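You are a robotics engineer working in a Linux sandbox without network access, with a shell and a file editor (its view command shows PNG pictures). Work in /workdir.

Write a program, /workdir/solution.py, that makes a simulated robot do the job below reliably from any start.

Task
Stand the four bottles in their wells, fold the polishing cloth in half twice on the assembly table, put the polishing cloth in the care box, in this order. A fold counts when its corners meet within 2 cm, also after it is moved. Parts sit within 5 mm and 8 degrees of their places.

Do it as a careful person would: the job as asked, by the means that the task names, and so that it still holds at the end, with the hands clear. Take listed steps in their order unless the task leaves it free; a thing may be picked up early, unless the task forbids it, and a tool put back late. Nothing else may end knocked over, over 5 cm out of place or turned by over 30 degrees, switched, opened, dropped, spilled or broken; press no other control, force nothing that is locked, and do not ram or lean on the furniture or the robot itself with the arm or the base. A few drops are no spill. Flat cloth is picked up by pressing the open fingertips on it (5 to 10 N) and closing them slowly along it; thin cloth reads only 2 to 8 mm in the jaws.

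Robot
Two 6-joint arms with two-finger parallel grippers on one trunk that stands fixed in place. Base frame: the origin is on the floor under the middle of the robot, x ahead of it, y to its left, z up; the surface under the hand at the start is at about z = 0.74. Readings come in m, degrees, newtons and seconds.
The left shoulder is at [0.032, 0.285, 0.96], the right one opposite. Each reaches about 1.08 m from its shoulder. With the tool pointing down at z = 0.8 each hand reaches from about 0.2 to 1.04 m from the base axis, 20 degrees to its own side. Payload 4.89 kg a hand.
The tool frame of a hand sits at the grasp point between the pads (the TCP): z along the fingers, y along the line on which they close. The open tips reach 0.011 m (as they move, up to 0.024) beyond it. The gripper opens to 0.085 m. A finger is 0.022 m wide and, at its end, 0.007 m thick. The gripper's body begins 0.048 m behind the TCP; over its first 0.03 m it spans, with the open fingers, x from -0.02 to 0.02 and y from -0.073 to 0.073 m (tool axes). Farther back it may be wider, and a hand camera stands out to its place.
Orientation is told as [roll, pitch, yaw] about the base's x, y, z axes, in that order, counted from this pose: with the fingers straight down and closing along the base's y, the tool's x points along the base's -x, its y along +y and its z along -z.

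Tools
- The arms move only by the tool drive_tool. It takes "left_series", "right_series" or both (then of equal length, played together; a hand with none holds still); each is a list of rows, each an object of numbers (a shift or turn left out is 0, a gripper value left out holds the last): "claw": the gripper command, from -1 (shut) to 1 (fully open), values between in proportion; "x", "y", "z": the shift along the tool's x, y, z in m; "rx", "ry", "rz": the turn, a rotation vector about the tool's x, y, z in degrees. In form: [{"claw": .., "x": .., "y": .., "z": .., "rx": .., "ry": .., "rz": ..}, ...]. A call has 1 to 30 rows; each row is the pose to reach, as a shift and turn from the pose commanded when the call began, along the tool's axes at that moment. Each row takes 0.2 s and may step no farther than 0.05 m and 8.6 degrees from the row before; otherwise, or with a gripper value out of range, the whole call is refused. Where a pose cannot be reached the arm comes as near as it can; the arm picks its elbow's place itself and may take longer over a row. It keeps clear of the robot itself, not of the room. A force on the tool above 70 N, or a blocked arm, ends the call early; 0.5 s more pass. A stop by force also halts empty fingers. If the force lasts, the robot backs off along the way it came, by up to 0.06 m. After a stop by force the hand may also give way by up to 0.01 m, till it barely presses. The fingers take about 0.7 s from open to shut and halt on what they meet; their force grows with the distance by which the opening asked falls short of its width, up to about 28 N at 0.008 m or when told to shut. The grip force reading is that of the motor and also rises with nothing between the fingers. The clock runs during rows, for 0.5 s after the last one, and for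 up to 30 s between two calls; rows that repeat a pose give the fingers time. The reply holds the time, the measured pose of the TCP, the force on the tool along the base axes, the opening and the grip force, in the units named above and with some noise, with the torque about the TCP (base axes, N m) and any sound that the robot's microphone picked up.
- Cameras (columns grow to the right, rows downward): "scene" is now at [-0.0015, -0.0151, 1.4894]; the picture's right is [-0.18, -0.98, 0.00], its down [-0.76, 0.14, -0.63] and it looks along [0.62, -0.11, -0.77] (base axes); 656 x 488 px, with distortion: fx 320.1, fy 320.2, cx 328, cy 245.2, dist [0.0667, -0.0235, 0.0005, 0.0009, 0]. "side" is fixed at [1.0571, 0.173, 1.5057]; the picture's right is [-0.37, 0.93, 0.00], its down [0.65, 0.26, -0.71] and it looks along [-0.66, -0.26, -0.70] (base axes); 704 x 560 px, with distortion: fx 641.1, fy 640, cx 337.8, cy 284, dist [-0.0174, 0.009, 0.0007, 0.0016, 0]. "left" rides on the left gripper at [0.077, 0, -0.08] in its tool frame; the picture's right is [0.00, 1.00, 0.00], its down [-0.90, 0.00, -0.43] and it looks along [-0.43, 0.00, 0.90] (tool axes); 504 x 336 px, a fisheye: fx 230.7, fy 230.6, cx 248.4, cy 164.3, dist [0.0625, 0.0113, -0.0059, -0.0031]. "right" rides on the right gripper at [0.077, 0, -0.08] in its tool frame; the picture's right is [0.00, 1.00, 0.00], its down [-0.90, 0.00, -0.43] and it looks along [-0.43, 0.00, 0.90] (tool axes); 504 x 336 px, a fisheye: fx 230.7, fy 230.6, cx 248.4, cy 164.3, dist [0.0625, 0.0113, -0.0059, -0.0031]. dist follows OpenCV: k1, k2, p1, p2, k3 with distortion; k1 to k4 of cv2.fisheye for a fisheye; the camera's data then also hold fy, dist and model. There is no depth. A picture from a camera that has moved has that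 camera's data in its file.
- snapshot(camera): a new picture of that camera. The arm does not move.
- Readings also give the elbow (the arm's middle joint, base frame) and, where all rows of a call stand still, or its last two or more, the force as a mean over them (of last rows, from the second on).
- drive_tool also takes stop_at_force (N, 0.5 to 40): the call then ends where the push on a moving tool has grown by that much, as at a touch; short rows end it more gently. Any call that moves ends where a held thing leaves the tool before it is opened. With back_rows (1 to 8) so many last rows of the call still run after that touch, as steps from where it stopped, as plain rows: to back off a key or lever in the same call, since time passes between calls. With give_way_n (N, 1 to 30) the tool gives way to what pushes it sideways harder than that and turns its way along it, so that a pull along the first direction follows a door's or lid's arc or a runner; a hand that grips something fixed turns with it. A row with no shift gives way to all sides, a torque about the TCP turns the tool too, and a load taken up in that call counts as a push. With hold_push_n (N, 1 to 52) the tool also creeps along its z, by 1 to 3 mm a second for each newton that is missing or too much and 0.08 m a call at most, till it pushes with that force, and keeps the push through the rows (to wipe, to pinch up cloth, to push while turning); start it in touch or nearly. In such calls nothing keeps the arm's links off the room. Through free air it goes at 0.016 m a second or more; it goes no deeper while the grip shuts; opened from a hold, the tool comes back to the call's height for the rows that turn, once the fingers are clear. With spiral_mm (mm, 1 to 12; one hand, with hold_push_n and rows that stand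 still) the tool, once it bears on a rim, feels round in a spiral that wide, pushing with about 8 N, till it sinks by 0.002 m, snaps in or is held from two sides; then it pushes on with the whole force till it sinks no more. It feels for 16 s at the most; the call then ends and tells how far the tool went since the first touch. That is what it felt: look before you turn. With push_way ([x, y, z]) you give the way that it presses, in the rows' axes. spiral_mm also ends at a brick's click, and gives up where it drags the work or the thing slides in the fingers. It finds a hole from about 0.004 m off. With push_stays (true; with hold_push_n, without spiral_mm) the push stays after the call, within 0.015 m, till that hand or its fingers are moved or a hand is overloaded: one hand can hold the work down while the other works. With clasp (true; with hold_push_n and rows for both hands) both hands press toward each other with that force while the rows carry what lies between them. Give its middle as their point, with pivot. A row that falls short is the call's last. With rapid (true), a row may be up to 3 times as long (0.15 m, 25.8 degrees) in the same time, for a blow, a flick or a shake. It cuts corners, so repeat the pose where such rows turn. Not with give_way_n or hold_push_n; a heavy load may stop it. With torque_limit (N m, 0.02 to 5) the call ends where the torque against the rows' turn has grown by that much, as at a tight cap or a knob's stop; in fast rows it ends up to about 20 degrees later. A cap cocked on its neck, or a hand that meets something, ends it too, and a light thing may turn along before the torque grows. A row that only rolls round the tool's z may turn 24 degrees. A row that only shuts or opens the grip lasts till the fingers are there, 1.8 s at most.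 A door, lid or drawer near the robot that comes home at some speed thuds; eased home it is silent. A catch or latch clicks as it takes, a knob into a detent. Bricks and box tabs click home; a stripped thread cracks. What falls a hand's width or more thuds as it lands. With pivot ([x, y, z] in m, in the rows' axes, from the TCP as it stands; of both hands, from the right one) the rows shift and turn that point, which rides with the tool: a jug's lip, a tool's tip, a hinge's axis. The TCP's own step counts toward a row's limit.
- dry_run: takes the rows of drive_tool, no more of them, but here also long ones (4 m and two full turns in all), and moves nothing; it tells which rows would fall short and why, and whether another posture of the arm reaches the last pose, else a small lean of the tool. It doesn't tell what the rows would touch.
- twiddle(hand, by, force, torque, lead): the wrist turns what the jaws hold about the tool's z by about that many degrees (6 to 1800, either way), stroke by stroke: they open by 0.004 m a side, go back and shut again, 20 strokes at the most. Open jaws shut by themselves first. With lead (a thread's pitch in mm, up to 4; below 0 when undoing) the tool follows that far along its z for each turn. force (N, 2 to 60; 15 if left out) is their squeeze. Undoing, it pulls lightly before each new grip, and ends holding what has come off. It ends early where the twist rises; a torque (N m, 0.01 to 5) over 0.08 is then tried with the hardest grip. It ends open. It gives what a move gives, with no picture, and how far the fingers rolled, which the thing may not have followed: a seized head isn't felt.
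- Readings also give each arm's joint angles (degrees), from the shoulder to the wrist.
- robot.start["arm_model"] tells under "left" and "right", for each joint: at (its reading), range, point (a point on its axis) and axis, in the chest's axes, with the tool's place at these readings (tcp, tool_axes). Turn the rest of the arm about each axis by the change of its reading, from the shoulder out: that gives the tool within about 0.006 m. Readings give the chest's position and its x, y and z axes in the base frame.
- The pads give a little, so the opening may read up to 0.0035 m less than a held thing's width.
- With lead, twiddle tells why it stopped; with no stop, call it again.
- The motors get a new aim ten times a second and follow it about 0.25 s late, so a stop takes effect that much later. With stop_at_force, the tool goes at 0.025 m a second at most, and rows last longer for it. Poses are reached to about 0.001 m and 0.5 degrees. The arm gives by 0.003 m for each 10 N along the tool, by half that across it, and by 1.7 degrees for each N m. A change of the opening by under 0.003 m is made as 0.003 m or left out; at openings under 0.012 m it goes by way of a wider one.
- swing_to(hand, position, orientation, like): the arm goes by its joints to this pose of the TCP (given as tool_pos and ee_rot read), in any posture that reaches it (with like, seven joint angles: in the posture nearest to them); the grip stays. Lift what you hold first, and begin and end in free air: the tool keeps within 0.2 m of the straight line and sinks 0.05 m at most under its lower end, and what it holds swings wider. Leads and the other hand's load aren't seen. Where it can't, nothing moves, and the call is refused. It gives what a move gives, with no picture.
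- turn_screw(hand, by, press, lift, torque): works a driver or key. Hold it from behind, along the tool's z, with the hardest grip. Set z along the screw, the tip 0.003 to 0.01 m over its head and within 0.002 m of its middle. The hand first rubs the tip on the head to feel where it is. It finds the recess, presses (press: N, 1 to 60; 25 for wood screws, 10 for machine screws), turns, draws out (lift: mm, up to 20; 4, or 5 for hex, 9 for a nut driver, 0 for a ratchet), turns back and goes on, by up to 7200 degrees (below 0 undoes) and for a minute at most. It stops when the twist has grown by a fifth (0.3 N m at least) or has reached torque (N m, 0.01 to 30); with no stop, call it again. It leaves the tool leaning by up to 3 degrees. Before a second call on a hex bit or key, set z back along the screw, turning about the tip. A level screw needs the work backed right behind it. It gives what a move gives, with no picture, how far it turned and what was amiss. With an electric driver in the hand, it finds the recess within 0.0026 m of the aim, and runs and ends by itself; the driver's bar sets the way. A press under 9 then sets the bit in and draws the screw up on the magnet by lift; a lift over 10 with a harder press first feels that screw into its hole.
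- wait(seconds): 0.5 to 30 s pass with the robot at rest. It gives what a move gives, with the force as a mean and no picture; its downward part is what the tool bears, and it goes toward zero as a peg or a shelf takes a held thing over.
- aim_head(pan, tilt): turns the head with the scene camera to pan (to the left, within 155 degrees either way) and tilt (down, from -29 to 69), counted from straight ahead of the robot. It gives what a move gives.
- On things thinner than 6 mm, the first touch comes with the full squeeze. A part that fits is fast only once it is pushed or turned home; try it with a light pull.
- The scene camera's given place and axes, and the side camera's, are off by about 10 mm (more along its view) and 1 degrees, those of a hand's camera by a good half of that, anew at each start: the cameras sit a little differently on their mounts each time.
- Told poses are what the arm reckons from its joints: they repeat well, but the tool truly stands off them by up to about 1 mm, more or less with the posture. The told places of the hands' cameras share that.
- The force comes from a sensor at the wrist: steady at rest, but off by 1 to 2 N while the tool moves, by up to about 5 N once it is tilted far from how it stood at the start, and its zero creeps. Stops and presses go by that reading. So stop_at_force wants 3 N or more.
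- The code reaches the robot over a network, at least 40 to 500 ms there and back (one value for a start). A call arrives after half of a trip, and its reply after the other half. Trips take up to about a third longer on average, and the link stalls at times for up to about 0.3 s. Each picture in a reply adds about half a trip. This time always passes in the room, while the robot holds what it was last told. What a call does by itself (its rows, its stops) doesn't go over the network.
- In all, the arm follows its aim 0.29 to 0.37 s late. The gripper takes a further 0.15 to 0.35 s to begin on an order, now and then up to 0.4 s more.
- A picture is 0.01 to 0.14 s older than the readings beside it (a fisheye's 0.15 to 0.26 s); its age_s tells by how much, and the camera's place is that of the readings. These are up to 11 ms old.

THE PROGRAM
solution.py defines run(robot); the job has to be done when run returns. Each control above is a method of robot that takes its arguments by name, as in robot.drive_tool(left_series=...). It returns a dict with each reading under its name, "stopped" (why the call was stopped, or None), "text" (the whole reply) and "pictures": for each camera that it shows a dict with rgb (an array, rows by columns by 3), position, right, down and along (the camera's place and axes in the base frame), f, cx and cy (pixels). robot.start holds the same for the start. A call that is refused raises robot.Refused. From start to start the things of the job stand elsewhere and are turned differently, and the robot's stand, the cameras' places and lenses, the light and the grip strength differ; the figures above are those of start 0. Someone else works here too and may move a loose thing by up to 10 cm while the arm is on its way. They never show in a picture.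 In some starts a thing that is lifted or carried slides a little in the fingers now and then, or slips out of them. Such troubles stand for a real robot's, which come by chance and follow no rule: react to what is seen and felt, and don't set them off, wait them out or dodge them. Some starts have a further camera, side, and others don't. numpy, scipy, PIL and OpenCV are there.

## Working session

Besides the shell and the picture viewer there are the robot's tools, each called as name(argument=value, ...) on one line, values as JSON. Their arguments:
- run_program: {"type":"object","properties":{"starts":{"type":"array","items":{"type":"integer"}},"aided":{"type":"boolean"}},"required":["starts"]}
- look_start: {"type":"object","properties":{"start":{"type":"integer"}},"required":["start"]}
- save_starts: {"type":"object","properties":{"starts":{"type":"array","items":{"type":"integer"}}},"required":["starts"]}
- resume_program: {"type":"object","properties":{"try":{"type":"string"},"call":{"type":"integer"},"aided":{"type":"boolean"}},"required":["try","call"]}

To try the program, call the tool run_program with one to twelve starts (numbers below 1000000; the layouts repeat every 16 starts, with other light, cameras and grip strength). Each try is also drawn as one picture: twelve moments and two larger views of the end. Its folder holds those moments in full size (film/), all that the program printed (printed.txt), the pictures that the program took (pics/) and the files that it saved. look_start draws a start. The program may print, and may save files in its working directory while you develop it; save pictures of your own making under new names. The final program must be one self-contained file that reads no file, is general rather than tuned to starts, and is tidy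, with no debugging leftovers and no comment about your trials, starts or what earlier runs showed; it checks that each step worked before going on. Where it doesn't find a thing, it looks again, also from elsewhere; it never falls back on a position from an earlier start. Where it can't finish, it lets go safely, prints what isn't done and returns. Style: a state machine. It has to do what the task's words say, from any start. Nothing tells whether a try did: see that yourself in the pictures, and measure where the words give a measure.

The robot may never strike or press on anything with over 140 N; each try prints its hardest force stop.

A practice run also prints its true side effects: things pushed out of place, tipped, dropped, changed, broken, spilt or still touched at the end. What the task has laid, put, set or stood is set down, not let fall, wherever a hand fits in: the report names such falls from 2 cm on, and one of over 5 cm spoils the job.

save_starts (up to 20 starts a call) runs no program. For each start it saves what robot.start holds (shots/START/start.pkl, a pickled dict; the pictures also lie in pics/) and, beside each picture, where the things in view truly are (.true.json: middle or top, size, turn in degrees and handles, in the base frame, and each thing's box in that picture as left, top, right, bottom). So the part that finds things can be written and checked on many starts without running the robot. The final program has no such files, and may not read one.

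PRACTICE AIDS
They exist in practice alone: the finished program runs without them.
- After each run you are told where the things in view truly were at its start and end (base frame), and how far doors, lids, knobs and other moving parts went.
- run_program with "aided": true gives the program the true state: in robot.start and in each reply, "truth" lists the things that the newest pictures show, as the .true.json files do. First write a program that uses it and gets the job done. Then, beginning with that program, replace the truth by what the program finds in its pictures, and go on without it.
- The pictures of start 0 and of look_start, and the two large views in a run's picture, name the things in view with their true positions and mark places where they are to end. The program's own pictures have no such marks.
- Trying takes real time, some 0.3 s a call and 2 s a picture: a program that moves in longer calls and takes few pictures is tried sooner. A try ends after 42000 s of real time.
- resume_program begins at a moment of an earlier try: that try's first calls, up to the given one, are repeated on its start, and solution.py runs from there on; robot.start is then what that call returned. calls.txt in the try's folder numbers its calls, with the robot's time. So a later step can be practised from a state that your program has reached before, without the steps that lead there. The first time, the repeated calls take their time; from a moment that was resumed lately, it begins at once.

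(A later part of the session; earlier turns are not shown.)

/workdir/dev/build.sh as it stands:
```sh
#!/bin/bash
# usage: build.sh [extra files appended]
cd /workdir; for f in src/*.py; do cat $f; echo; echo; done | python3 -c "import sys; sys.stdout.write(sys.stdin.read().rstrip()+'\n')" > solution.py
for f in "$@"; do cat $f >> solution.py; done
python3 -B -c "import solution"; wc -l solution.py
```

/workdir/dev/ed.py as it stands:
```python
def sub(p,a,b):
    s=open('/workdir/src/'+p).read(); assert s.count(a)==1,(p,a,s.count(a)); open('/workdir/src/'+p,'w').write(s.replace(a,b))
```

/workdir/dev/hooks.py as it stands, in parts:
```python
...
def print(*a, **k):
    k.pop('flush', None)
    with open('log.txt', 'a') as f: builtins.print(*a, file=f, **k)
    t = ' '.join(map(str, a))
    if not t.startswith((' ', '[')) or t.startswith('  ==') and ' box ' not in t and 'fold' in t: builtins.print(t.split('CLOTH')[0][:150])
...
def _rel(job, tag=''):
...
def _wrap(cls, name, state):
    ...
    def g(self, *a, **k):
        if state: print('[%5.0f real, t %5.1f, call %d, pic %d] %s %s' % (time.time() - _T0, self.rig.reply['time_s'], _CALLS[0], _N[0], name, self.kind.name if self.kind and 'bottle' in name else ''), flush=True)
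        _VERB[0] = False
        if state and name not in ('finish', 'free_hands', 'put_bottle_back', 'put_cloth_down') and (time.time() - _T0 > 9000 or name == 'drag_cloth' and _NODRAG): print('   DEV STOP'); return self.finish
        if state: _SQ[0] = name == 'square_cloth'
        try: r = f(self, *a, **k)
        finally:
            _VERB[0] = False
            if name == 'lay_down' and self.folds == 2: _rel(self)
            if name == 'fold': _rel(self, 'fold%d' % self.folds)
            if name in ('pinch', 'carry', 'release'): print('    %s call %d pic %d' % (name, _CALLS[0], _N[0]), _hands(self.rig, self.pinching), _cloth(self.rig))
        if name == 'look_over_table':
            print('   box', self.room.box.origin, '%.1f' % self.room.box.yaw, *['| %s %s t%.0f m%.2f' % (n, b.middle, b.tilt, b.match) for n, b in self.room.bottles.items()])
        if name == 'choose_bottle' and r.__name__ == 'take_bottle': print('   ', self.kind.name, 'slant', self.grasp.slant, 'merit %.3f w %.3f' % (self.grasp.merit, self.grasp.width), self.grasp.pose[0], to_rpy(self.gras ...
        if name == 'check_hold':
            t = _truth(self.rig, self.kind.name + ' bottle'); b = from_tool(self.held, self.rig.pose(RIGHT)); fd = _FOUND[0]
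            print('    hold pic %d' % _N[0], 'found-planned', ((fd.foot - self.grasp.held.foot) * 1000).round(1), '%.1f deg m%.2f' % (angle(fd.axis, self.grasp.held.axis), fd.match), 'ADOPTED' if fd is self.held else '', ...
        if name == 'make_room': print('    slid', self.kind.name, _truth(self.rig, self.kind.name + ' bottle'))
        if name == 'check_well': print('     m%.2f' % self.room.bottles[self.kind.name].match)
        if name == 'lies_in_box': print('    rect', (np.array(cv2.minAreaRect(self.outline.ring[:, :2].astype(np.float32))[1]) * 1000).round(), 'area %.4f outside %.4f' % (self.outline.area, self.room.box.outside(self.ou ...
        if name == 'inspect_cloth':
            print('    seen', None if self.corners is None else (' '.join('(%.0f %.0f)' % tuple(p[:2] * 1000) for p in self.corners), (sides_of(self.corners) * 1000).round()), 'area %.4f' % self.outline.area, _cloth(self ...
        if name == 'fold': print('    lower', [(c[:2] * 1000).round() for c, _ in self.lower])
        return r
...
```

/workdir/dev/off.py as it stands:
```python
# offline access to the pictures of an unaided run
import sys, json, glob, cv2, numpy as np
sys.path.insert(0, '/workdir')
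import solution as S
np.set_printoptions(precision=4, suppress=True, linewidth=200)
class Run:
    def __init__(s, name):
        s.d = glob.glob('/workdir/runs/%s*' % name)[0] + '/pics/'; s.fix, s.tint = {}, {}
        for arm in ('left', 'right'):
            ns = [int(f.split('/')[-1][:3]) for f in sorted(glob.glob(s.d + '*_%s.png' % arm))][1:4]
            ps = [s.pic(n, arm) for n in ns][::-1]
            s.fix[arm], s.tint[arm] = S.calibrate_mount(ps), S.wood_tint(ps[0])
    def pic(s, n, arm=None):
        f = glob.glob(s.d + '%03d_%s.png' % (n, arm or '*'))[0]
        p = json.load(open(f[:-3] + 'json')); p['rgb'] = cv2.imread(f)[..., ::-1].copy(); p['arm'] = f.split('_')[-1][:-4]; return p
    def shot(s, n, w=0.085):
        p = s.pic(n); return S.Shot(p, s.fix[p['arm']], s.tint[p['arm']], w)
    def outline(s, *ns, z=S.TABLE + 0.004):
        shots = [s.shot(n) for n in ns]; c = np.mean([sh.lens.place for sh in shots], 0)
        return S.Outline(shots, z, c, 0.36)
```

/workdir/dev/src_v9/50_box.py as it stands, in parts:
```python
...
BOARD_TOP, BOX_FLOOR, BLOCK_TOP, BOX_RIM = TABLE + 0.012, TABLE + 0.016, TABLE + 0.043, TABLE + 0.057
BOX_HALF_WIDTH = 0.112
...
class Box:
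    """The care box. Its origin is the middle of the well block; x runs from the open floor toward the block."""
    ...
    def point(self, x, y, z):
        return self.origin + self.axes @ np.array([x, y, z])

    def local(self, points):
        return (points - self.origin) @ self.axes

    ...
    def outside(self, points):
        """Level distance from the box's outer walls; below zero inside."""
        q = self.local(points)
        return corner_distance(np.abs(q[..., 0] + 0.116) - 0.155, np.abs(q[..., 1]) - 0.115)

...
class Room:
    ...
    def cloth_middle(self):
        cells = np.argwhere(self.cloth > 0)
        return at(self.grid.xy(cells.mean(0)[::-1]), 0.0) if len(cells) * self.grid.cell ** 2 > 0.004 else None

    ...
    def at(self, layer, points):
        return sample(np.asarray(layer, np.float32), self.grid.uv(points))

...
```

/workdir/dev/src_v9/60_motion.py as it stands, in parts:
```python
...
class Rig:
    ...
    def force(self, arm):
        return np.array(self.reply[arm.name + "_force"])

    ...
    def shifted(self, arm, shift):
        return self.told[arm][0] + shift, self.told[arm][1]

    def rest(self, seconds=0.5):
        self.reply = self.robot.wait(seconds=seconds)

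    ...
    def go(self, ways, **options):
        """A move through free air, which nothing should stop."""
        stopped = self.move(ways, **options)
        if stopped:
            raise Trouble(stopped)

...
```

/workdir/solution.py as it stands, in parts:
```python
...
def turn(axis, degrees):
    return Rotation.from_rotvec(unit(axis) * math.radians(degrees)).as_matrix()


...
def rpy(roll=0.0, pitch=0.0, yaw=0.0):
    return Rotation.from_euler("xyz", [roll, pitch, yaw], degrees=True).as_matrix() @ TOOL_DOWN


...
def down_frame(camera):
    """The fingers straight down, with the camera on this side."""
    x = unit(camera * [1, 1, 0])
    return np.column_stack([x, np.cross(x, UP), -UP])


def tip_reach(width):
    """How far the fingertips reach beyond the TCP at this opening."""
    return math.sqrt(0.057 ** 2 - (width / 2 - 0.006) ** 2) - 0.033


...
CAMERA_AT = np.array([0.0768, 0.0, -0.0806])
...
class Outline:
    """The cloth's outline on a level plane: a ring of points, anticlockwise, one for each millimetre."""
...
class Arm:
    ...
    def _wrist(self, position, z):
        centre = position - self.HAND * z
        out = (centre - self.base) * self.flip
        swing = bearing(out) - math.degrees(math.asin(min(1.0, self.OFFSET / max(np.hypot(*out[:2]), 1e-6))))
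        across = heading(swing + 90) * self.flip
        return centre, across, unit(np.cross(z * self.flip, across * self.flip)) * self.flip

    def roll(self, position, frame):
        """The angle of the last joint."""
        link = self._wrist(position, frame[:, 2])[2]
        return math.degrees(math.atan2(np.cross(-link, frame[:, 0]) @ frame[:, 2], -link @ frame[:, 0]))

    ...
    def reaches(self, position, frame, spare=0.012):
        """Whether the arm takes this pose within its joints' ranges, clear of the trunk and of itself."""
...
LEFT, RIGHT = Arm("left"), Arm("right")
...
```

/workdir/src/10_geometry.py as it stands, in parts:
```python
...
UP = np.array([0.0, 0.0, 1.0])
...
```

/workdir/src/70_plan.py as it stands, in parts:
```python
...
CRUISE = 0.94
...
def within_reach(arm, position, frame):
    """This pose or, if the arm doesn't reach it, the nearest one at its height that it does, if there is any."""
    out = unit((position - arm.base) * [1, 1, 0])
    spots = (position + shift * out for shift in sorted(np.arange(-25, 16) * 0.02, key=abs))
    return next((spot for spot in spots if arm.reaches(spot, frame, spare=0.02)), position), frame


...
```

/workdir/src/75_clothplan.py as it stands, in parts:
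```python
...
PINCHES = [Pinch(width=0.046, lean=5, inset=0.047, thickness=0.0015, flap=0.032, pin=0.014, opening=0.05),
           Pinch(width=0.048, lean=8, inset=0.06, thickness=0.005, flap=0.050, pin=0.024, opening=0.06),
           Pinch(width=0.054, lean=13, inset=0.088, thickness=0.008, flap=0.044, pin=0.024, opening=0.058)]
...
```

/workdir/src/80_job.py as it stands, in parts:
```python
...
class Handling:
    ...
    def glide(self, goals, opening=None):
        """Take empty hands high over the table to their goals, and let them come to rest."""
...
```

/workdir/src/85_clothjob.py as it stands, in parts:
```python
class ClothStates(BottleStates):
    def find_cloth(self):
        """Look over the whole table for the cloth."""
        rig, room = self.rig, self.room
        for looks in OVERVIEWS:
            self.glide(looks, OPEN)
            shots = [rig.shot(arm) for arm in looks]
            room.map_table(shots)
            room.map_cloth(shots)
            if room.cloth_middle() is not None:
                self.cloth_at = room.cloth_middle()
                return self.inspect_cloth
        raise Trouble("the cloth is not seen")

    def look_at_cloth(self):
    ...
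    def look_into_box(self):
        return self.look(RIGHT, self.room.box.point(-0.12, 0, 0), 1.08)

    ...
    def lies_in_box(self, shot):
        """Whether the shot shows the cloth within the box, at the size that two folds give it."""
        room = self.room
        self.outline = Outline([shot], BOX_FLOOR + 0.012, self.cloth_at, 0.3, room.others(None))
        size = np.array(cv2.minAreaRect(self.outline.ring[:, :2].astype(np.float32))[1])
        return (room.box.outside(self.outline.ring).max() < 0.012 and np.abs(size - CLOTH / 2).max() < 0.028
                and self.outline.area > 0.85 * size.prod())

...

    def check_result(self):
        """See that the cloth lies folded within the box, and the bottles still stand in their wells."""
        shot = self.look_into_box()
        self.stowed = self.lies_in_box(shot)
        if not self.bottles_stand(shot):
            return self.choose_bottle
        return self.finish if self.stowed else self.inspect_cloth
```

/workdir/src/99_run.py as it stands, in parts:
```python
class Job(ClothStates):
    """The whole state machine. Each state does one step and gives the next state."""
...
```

View /workdir/view/m.png

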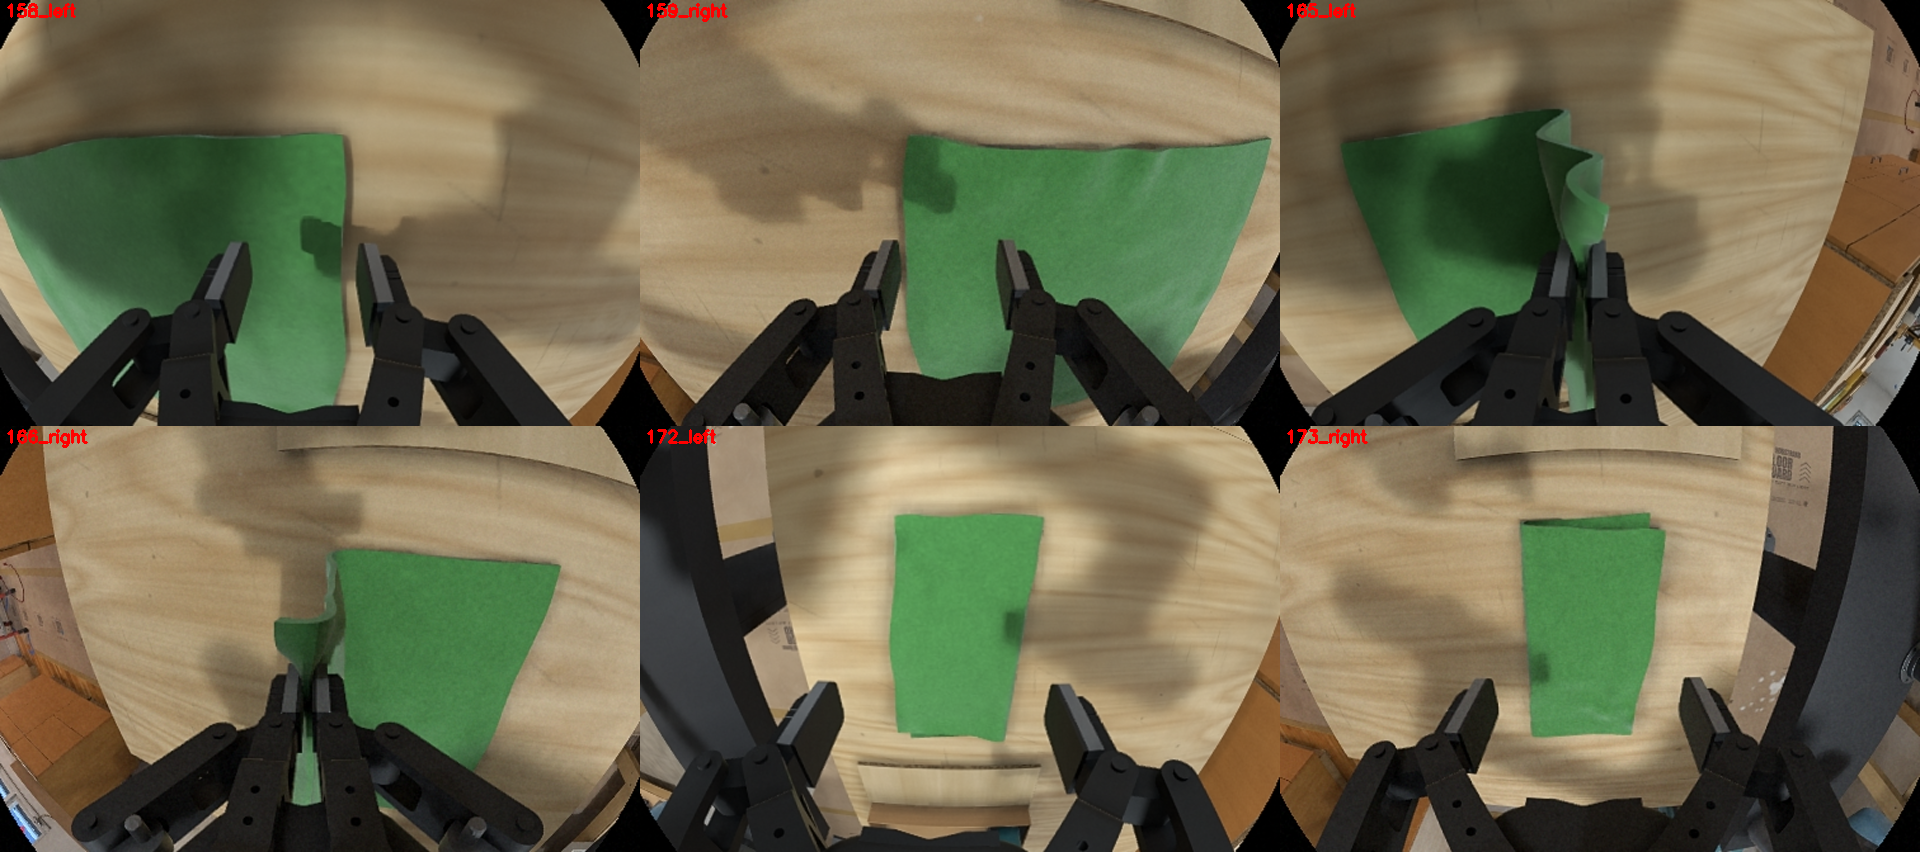

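```bash
cd /workdir; grep -n "def within_reach" -A22 src/70_plan.py; grep -n "CRUISE =" src/*.py; sed -n 1,45p src/50_box.py; cat > /tmp/a.py <<'E'
import sys; sys.path.insert(0,'/workdir/dev')
from off import *
from solution import *
r=Run('088_start205'); box=Box((0.586,-0.485),0.0)
o=Outline([r.shot(407)],BOX_FLOOR+0.012,box.floor,0.3); ring=box.local(o.ring)
left = ring[ring[:, 0] < ring[:, 0].min() + 0.05, 1].max(); near = ring[ring[:, 1] > left - 0.05, 0].min(); print(left,near)
frames = [turn(box.axes[:, 1], lean) @ down_frame(-box.axes[:, 0]) for lean in (0, -10, -20)]
for xyz in ((near+.04,left-.035,.05),(near+.04,left-.035,.015),(near+.04,BOX_HALF_WIDTH-.026,.015),(near+.04,BOX_HALF_WIDTH-.026,.05)):
    for f in frames:
        p=box.point(xyz[0],xyz[1],BOX_FLOOR+xyz[2])-tip_reach(0)*f[:,2]; c,a,l=RIGHT._wrist(p,f[:,2]); e=c-.1*l-.127*a
        print(p,RIGHT.reaches(p,f),'roll %.0f'%RIGHT.roll(p,f),'span %.3f'%np.linalg.norm(e-RIGHT.base), within_reach(RIGHT,at(p,CRUISE),f)[0])
f=rpy(0,22,0); p=within_reach(RIGHT, at(box.point(-0.12,0,0),1.08)-f@CAMERA_AT,f)[0]; print(p,RIGHT.roll(p,f))
E
python3 -B /tmp/a.py; awk '$2>725 && $2<800' runs/088_start205/calls.txt | awk '{printf "%s:%s%s ", $1,$2,substr($4,1,1)}'
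```

```text
25:def within_reach(arm, position, frame):
26-    """This pose or, if the arm doesn't reach it, the nearest one at its height that it does, if there is any."""
27-    out = unit((position - arm.base) * [1, 1, 0])
28-    spots = (position + shift * out for shift in sorted(np.arange(-25, 16) * 0.02, key=abs))
29-    return next((spot for spot in spots if arm.reaches(spot, frame, spare=0.02)), position), frame
30-
31-
32-def clearance(room, arm, pose, width, skip=None, load=None, cloth=True):
33-    """The least room that the hand, the wrist and a held bottle have in this pose."""
34-    position, frame = pose
35-    fingers = position + finger_points(round(width, 3)) @ frame.T
36-    body = np.vstack([position + HAND_BODY @ frame.T, arm.links(position, frame)])
37-    gaps = [room.distance(fingers, skip).min(), room.distance(body, skip).min() - 0.002,
38-            fingers[:, 2].min() - TABLE + 0.006, body[:, 2].min() - TABLE - 0.004]
39-    if cloth:
40-        gaps += [room.over(room.cloth, fingers).min(), room.over(room.cloth, body).min() + 0.012]
41-    if load is not None:
42-        points = from_tool(load, pose).place(np.vstack([load.kind.body[::3], load.kind.cap[::3]]))
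43-        points = np.vstack([points, points - 0.6 * MOST_SLIDE * UP])
44-        gaps += [room.distance(points, skip).min(), room.over(room.cloth, points).min(), points[:, 2].min() - TABLE]
45-    return min(gaps)
46-
47-
src/70_plan.py:3:CRUISE = 0.94
# ---------------------------------------------------------------- the care box and the room

BOARD_TOP, BOX_FLOOR, BLOCK_TOP, BOX_RIM = TABLE + 0.012, TABLE + 0.016, TABLE + 0.043, TABLE + 0.057
BOX_HALF_WIDTH = 0.112
# Each well's place along the block, from the block's middle, and its radius.
WELLS = {"filler": (-0.0857, 0.0154), "polish": (-0.0358, 0.0184),
         "cleaner": (0.0221, 0.0264), "sealer": (0.0821, 0.0219)}


class Box:
    """The care box. Its origin is the middle of the well block; x runs from the open floor toward the block."""

    def __init__(self, origin, yaw):
        self.origin, self.yaw, self.axes = at(origin, 0.0), yaw, turn(UP, yaw)

    def point(self, x, y, z):
        return self.origin + self.axes @ np.array([x, y, z])

    def local(self, points):
        return (points - self.origin) @ self.axes

    def well(self, kind, z=BOX_FLOOR):
        return self.point(0.0, WELLS[kind.name][0], z)

    @property
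    def floor(self):
        return self.point(-0.152, 0.0, BOX_FLOOR)

    def outside(self, points):
        """Level distance from the box's outer walls; below zero inside."""
        q = self.local(points)
        return corner_distance(np.abs(q[..., 0] + 0.116) - 0.155, np.abs(q[..., 1]) - 0.115)

    def off_board(self, points):
        """Level distance from the board that carries the box; below zero over it."""
        q = self.local(points)
        return corner_distance(np.abs(q[..., 0] + 0.116) - 0.16, np.abs(q[..., 1] - 0.055) - 0.18)

    def distance(self, points):
        q, side, z = self.local(points), self.outside(points), points[..., 2]
        return np.minimum.reduce([
            corner_distance(np.abs(side + 0.0015) - 0.0015, z - BOX_RIM), corner_distance(side, z - BOX_FLOOR),
            corner_distance(np.abs(q[..., 0]) - 0.036, np.abs(q[..., 1]) - BOX_HALF_WIDTH, z - BLOCK_TOP)])

    def holds(self, bottle):
0.07648527891746609 -0.236
[ 0.39   -0.4435  0.8297] True roll -27 span 0.234 [ 0.39   -0.4435  0.94  ]
[ 0.3859 -0.4435  0.8293] False roll -31 span 0.182 [ 0.3859 -0.4435  0.94  ]
[ 0.3819 -0.4435  0.8283] False roll -36 span 0.128 [ 0.4018 -0.445   0.94  ]
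[ 0.39   -0.4435  0.7947] False roll -27 span 0.219 [ 0.39   -0.4435  0.94  ]
[ 0.3859 -0.4435  0.7943] False roll -31 span 0.166 [ 0.3859 -0.4435  0.94  ]
[ 0.3819 -0.4435  0.7933] False roll -36 span 0.113 [ 0.4018 -0.445   0.94  ]
[ 0.39   -0.399   0.7947] False roll -19 span 0.219 [ 0.39  -0.399  0.94 ]
[ 0.3859 -0.399   0.7943] False roll -22 span 0.166 [ 0.3859 -0.399   0.94  ]
[ 0.3819 -0.399   0.7933] False roll -26 span 0.113 [ 0.4218 -0.3964  0.94  ]
[ 0.39   -0.399   0.8297] True roll -19 span 0.234 [ 0.39  -0.399  0.94 ]
[ 0.3859 -0.399   0.8293] False roll -22 span 0.181 [ 0.3859 -0.399   0.94  ]
[ 0.3819 -0.399   0.8283] False roll -26 span 0.126 [ 0.4218 -0.3964  0.94  ]
[ 0.507  -0.485   0.9765] -19.077070572585917
379:728.0d 380:730.7d 381:731.8w 382:735.2d 383:739.8d 384:741.3d 385:744.2d 386:748.1d 387:748.2s 388:748.4s 389:752.2d 390:752.3s 391:752.5s 392:757.2d 393:760.9d 394:761.0s 395:762.2d 396:764.1d 397:765.8d 398:767.3d 399:768.2d 400:770.1d 401:776.5d 402:780.6d 403:782.1d 404:783.2d 405:787.2d 406:787.3s 407:787.5s 408:789.5d 409:789.6s 410:789.8s 411:793.8d 412:793.9s 413:794.1s 414:795.5d 415:797.5d 416:799.0d 
```

```bash
cd /workdir; python3 - <<'E'
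import sys,re
sys.path.insert(0,'dev')
from ed import sub
sub('85_clothjob.py','''                self.cloth_at = room.cloth_middle()
                return self.inspect_cloth
''','''                self.cloth_at = room.cloth_middle()
                boxed = self.folds == 2 and room.box.outside(self.cloth_at) < 0
                return self.check_result if boxed else self.inspect_cloth
''')
s=open('src/85_clothjob.py').read()
i=s.index('        frames = [turn(box.axes[:, 1], lean) @ down_frame(-box.axes[:, 0]) for lean in (0, -10, -20)]')
j=s.index('    def check_result(self):')
s=s[:i]+'''        start, end = (box.point(near + 0.04, y, BOX_FLOOR) for y in (left - 0.035, BOX_HALF_WIDTH - 0.026))
        tips = [start + 0.05 * UP, start + 0.015 * UP, end + 0.015 * UP, end + 0.05 * UP]
        for lean in (0, 10, 20):
            frame = turn(box.axes[:, 1], lean) @ down_frame(-box.axes[:, 0])
            poses = [(tip - tip_reach(0.0) * frame[:, 2], frame) for tip in tips]
            if all(RIGHT.reaches(*pose) for pose in poses):
                self.glide({RIGHT: poses[0]}, 0.0)
                rig.go({RIGHT: poses[1:3]}, step=0.008, pause=1)
                rig.go({RIGHT: poses[3:]})
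                break
        return self.check_result

'''+s[j:]
open('src/85_clothjob.py','w').write(s)
E
dev/build.sh; python3 - <<'E'
import glob,re
ab=dict(spread_cloth='S',smooth_cloth='m',drag_cloth='D',first_fold='1',second_fold='2',stow_cloth='B',slide_cloth='l',square_cloth='q',recover='R')
n=0
for f in sorted(glob.glob('/workdir/runs/0[678]*/log.txt')):
    t=open(f).read()
    if 'calibrate' not in t: continue
    st=re.findall(r'^\[.*?\] (\w+)',t,re.M)
    if 'find_cloth' not in st: continue
    seq=''.join(ab.get(s,'') for s in st[st.index('find_cloth'):]); n+=1
    m=re.findall(r'== box.*?max (\d+)',t)
    if not re.fullmatch('Sm*12Bq?',seq): print(f.split('/')[-2],seq,m[-1:] )
print(n)
E
```

```text
2389 solution.py
072_start48 S1l2R2lBq ['22']
072_start59 S1RRRRRRRRR []
072_start61 SSDSSDSSDS12BqDRSDRRDRRDSSDSDS12Bq ['9']
072_start63 S1l2lBq ['11']
076_start105 S1RSDS12Bq ['16']
076_start54 SSDSSRDSS12Bq ['13']
077_start112 SSS12 []
077_start114 SSSSSSSSSR []
077_start117 SSRSSSS []
077_start118 SSSSS12 []
077_start120 SSSSSS12 []
077_start121 SSSSSSSS []
078_start112 SSmSm12 []
078_start114 SSmSm12 []
078_start117 SSRSmSm12 []
078_start118 SSmSSSSS []
078_start120 SSmSm12 []
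078_start128 SSmmSm12 []
078_start133 SSmSm12 []
078_start136 SSmSm12 []
079_start144 SSm12BRDRSDSSDSSSm12Bq ['11']
079_start146 SSS12Bq ['10']
079_start149 SSm12Bq ['17']
079_start152 SSm1DRRRRRRRRR []
079_start160 SSm12Bq ['12']
079_start162 SSm12Bq ['28']
079_start165 SSm12Bq ['20']
079_start168 SmSmm12Bq ['30']
080_start174 SSm1R1R1Rm1Sm12Bq ['24']
080_start177 Sm12RRRRRRRR []
081_start183 S1DSm12Bq ['23']
70
```

```bash
cd /workdir; cat > dev/v1.py <<'E'


# ======== variant batch
import os
_S = int(os.getcwd().rstrip('/').split('start')[-1]) if 'start' in os.getcwd() else 0
PINCHES[2].inset = (0.058, 0.070, 0.078)[_S % 3]
def square_cloth(self):
    rig, box = self.rig, self.room.box
    if not self.lies_in_box(self.look_into_box()):
        return self.inspect_cloth
    ring = box.local(self.outline.ring)
    left = ring[ring[:, 0] < ring[:, 0].min() + 0.05, 1].max()
    near = ring[ring[:, 1] > left - 0.05, 0].min()
    start, end = (box.point(near + 0.04, y, BOX_FLOOR) for y in (left - 0.035, BOX_HALF_WIDTH - 0.026))
    tips = [start + 0.05 * UP, start + 0.015 * UP, end + 0.015 * UP, end + 0.05 * UP]
    for lean in (0, 10, 20):
        frame = turn(box.axes[:, 1], lean) @ down_frame(-box.axes[:, 0])
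        poses = [(tip - tip_reach(0.0) * frame[:, 2], frame) for tip in tips]
        if all(RIGHT.reaches(*pose) for pose in poses):
            self.glide({RIGHT: poses[0]}, 0.0); rig.rest(); idle = rig.force(RIGHT)[2]
            rig.go({RIGHT: poses[1:3]}, step=0.008, pause=3); _rel(self, 'v inset %.3f lean %d ystroke F%.1f' % (PINCHES[2].inset, lean, rig.force(RIGHT)[2] - idle))
            for _ in range(5):
                excess = rig.force(RIGHT)[2] - idle - 0.7
                if abs(excess) < 0.25: break
                rig.go({RIGHT: [rig.shifted(RIGHT, np.clip(excess / 500, -0.002, 0.004) * UP)]}, pause=1); rig.rest()
                _rel(self, 'v up z%.1f F%.1f' % ((rig.told[RIGHT][0][2] - poses[2][0][2]) * 1000, rig.force(RIGHT)[2] - idle))
            rig.go({RIGHT: [rig.shifted(RIGHT, 0.016 * box.axes[:, 0])]}, step=0.004, pause=2); _rel(self, 'v xstroke F%.1f' % (rig.force(RIGHT)[2] - idle))
            rig.go({RIGHT: [rig.shifted(RIGHT, 0.035 * UP)]})
            break
    return self.check_result
Job.square_cloth = square_cloth; _wrap(Job, 'square_cloth', True)
E
sed -i "s/if state: _SQ\[0\] = name == 'square_cloth'/pass/" dev/hooks.py; dev/build.sh dev/hooks.py dev/v1.py
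```

```text
2527 solution.py
```

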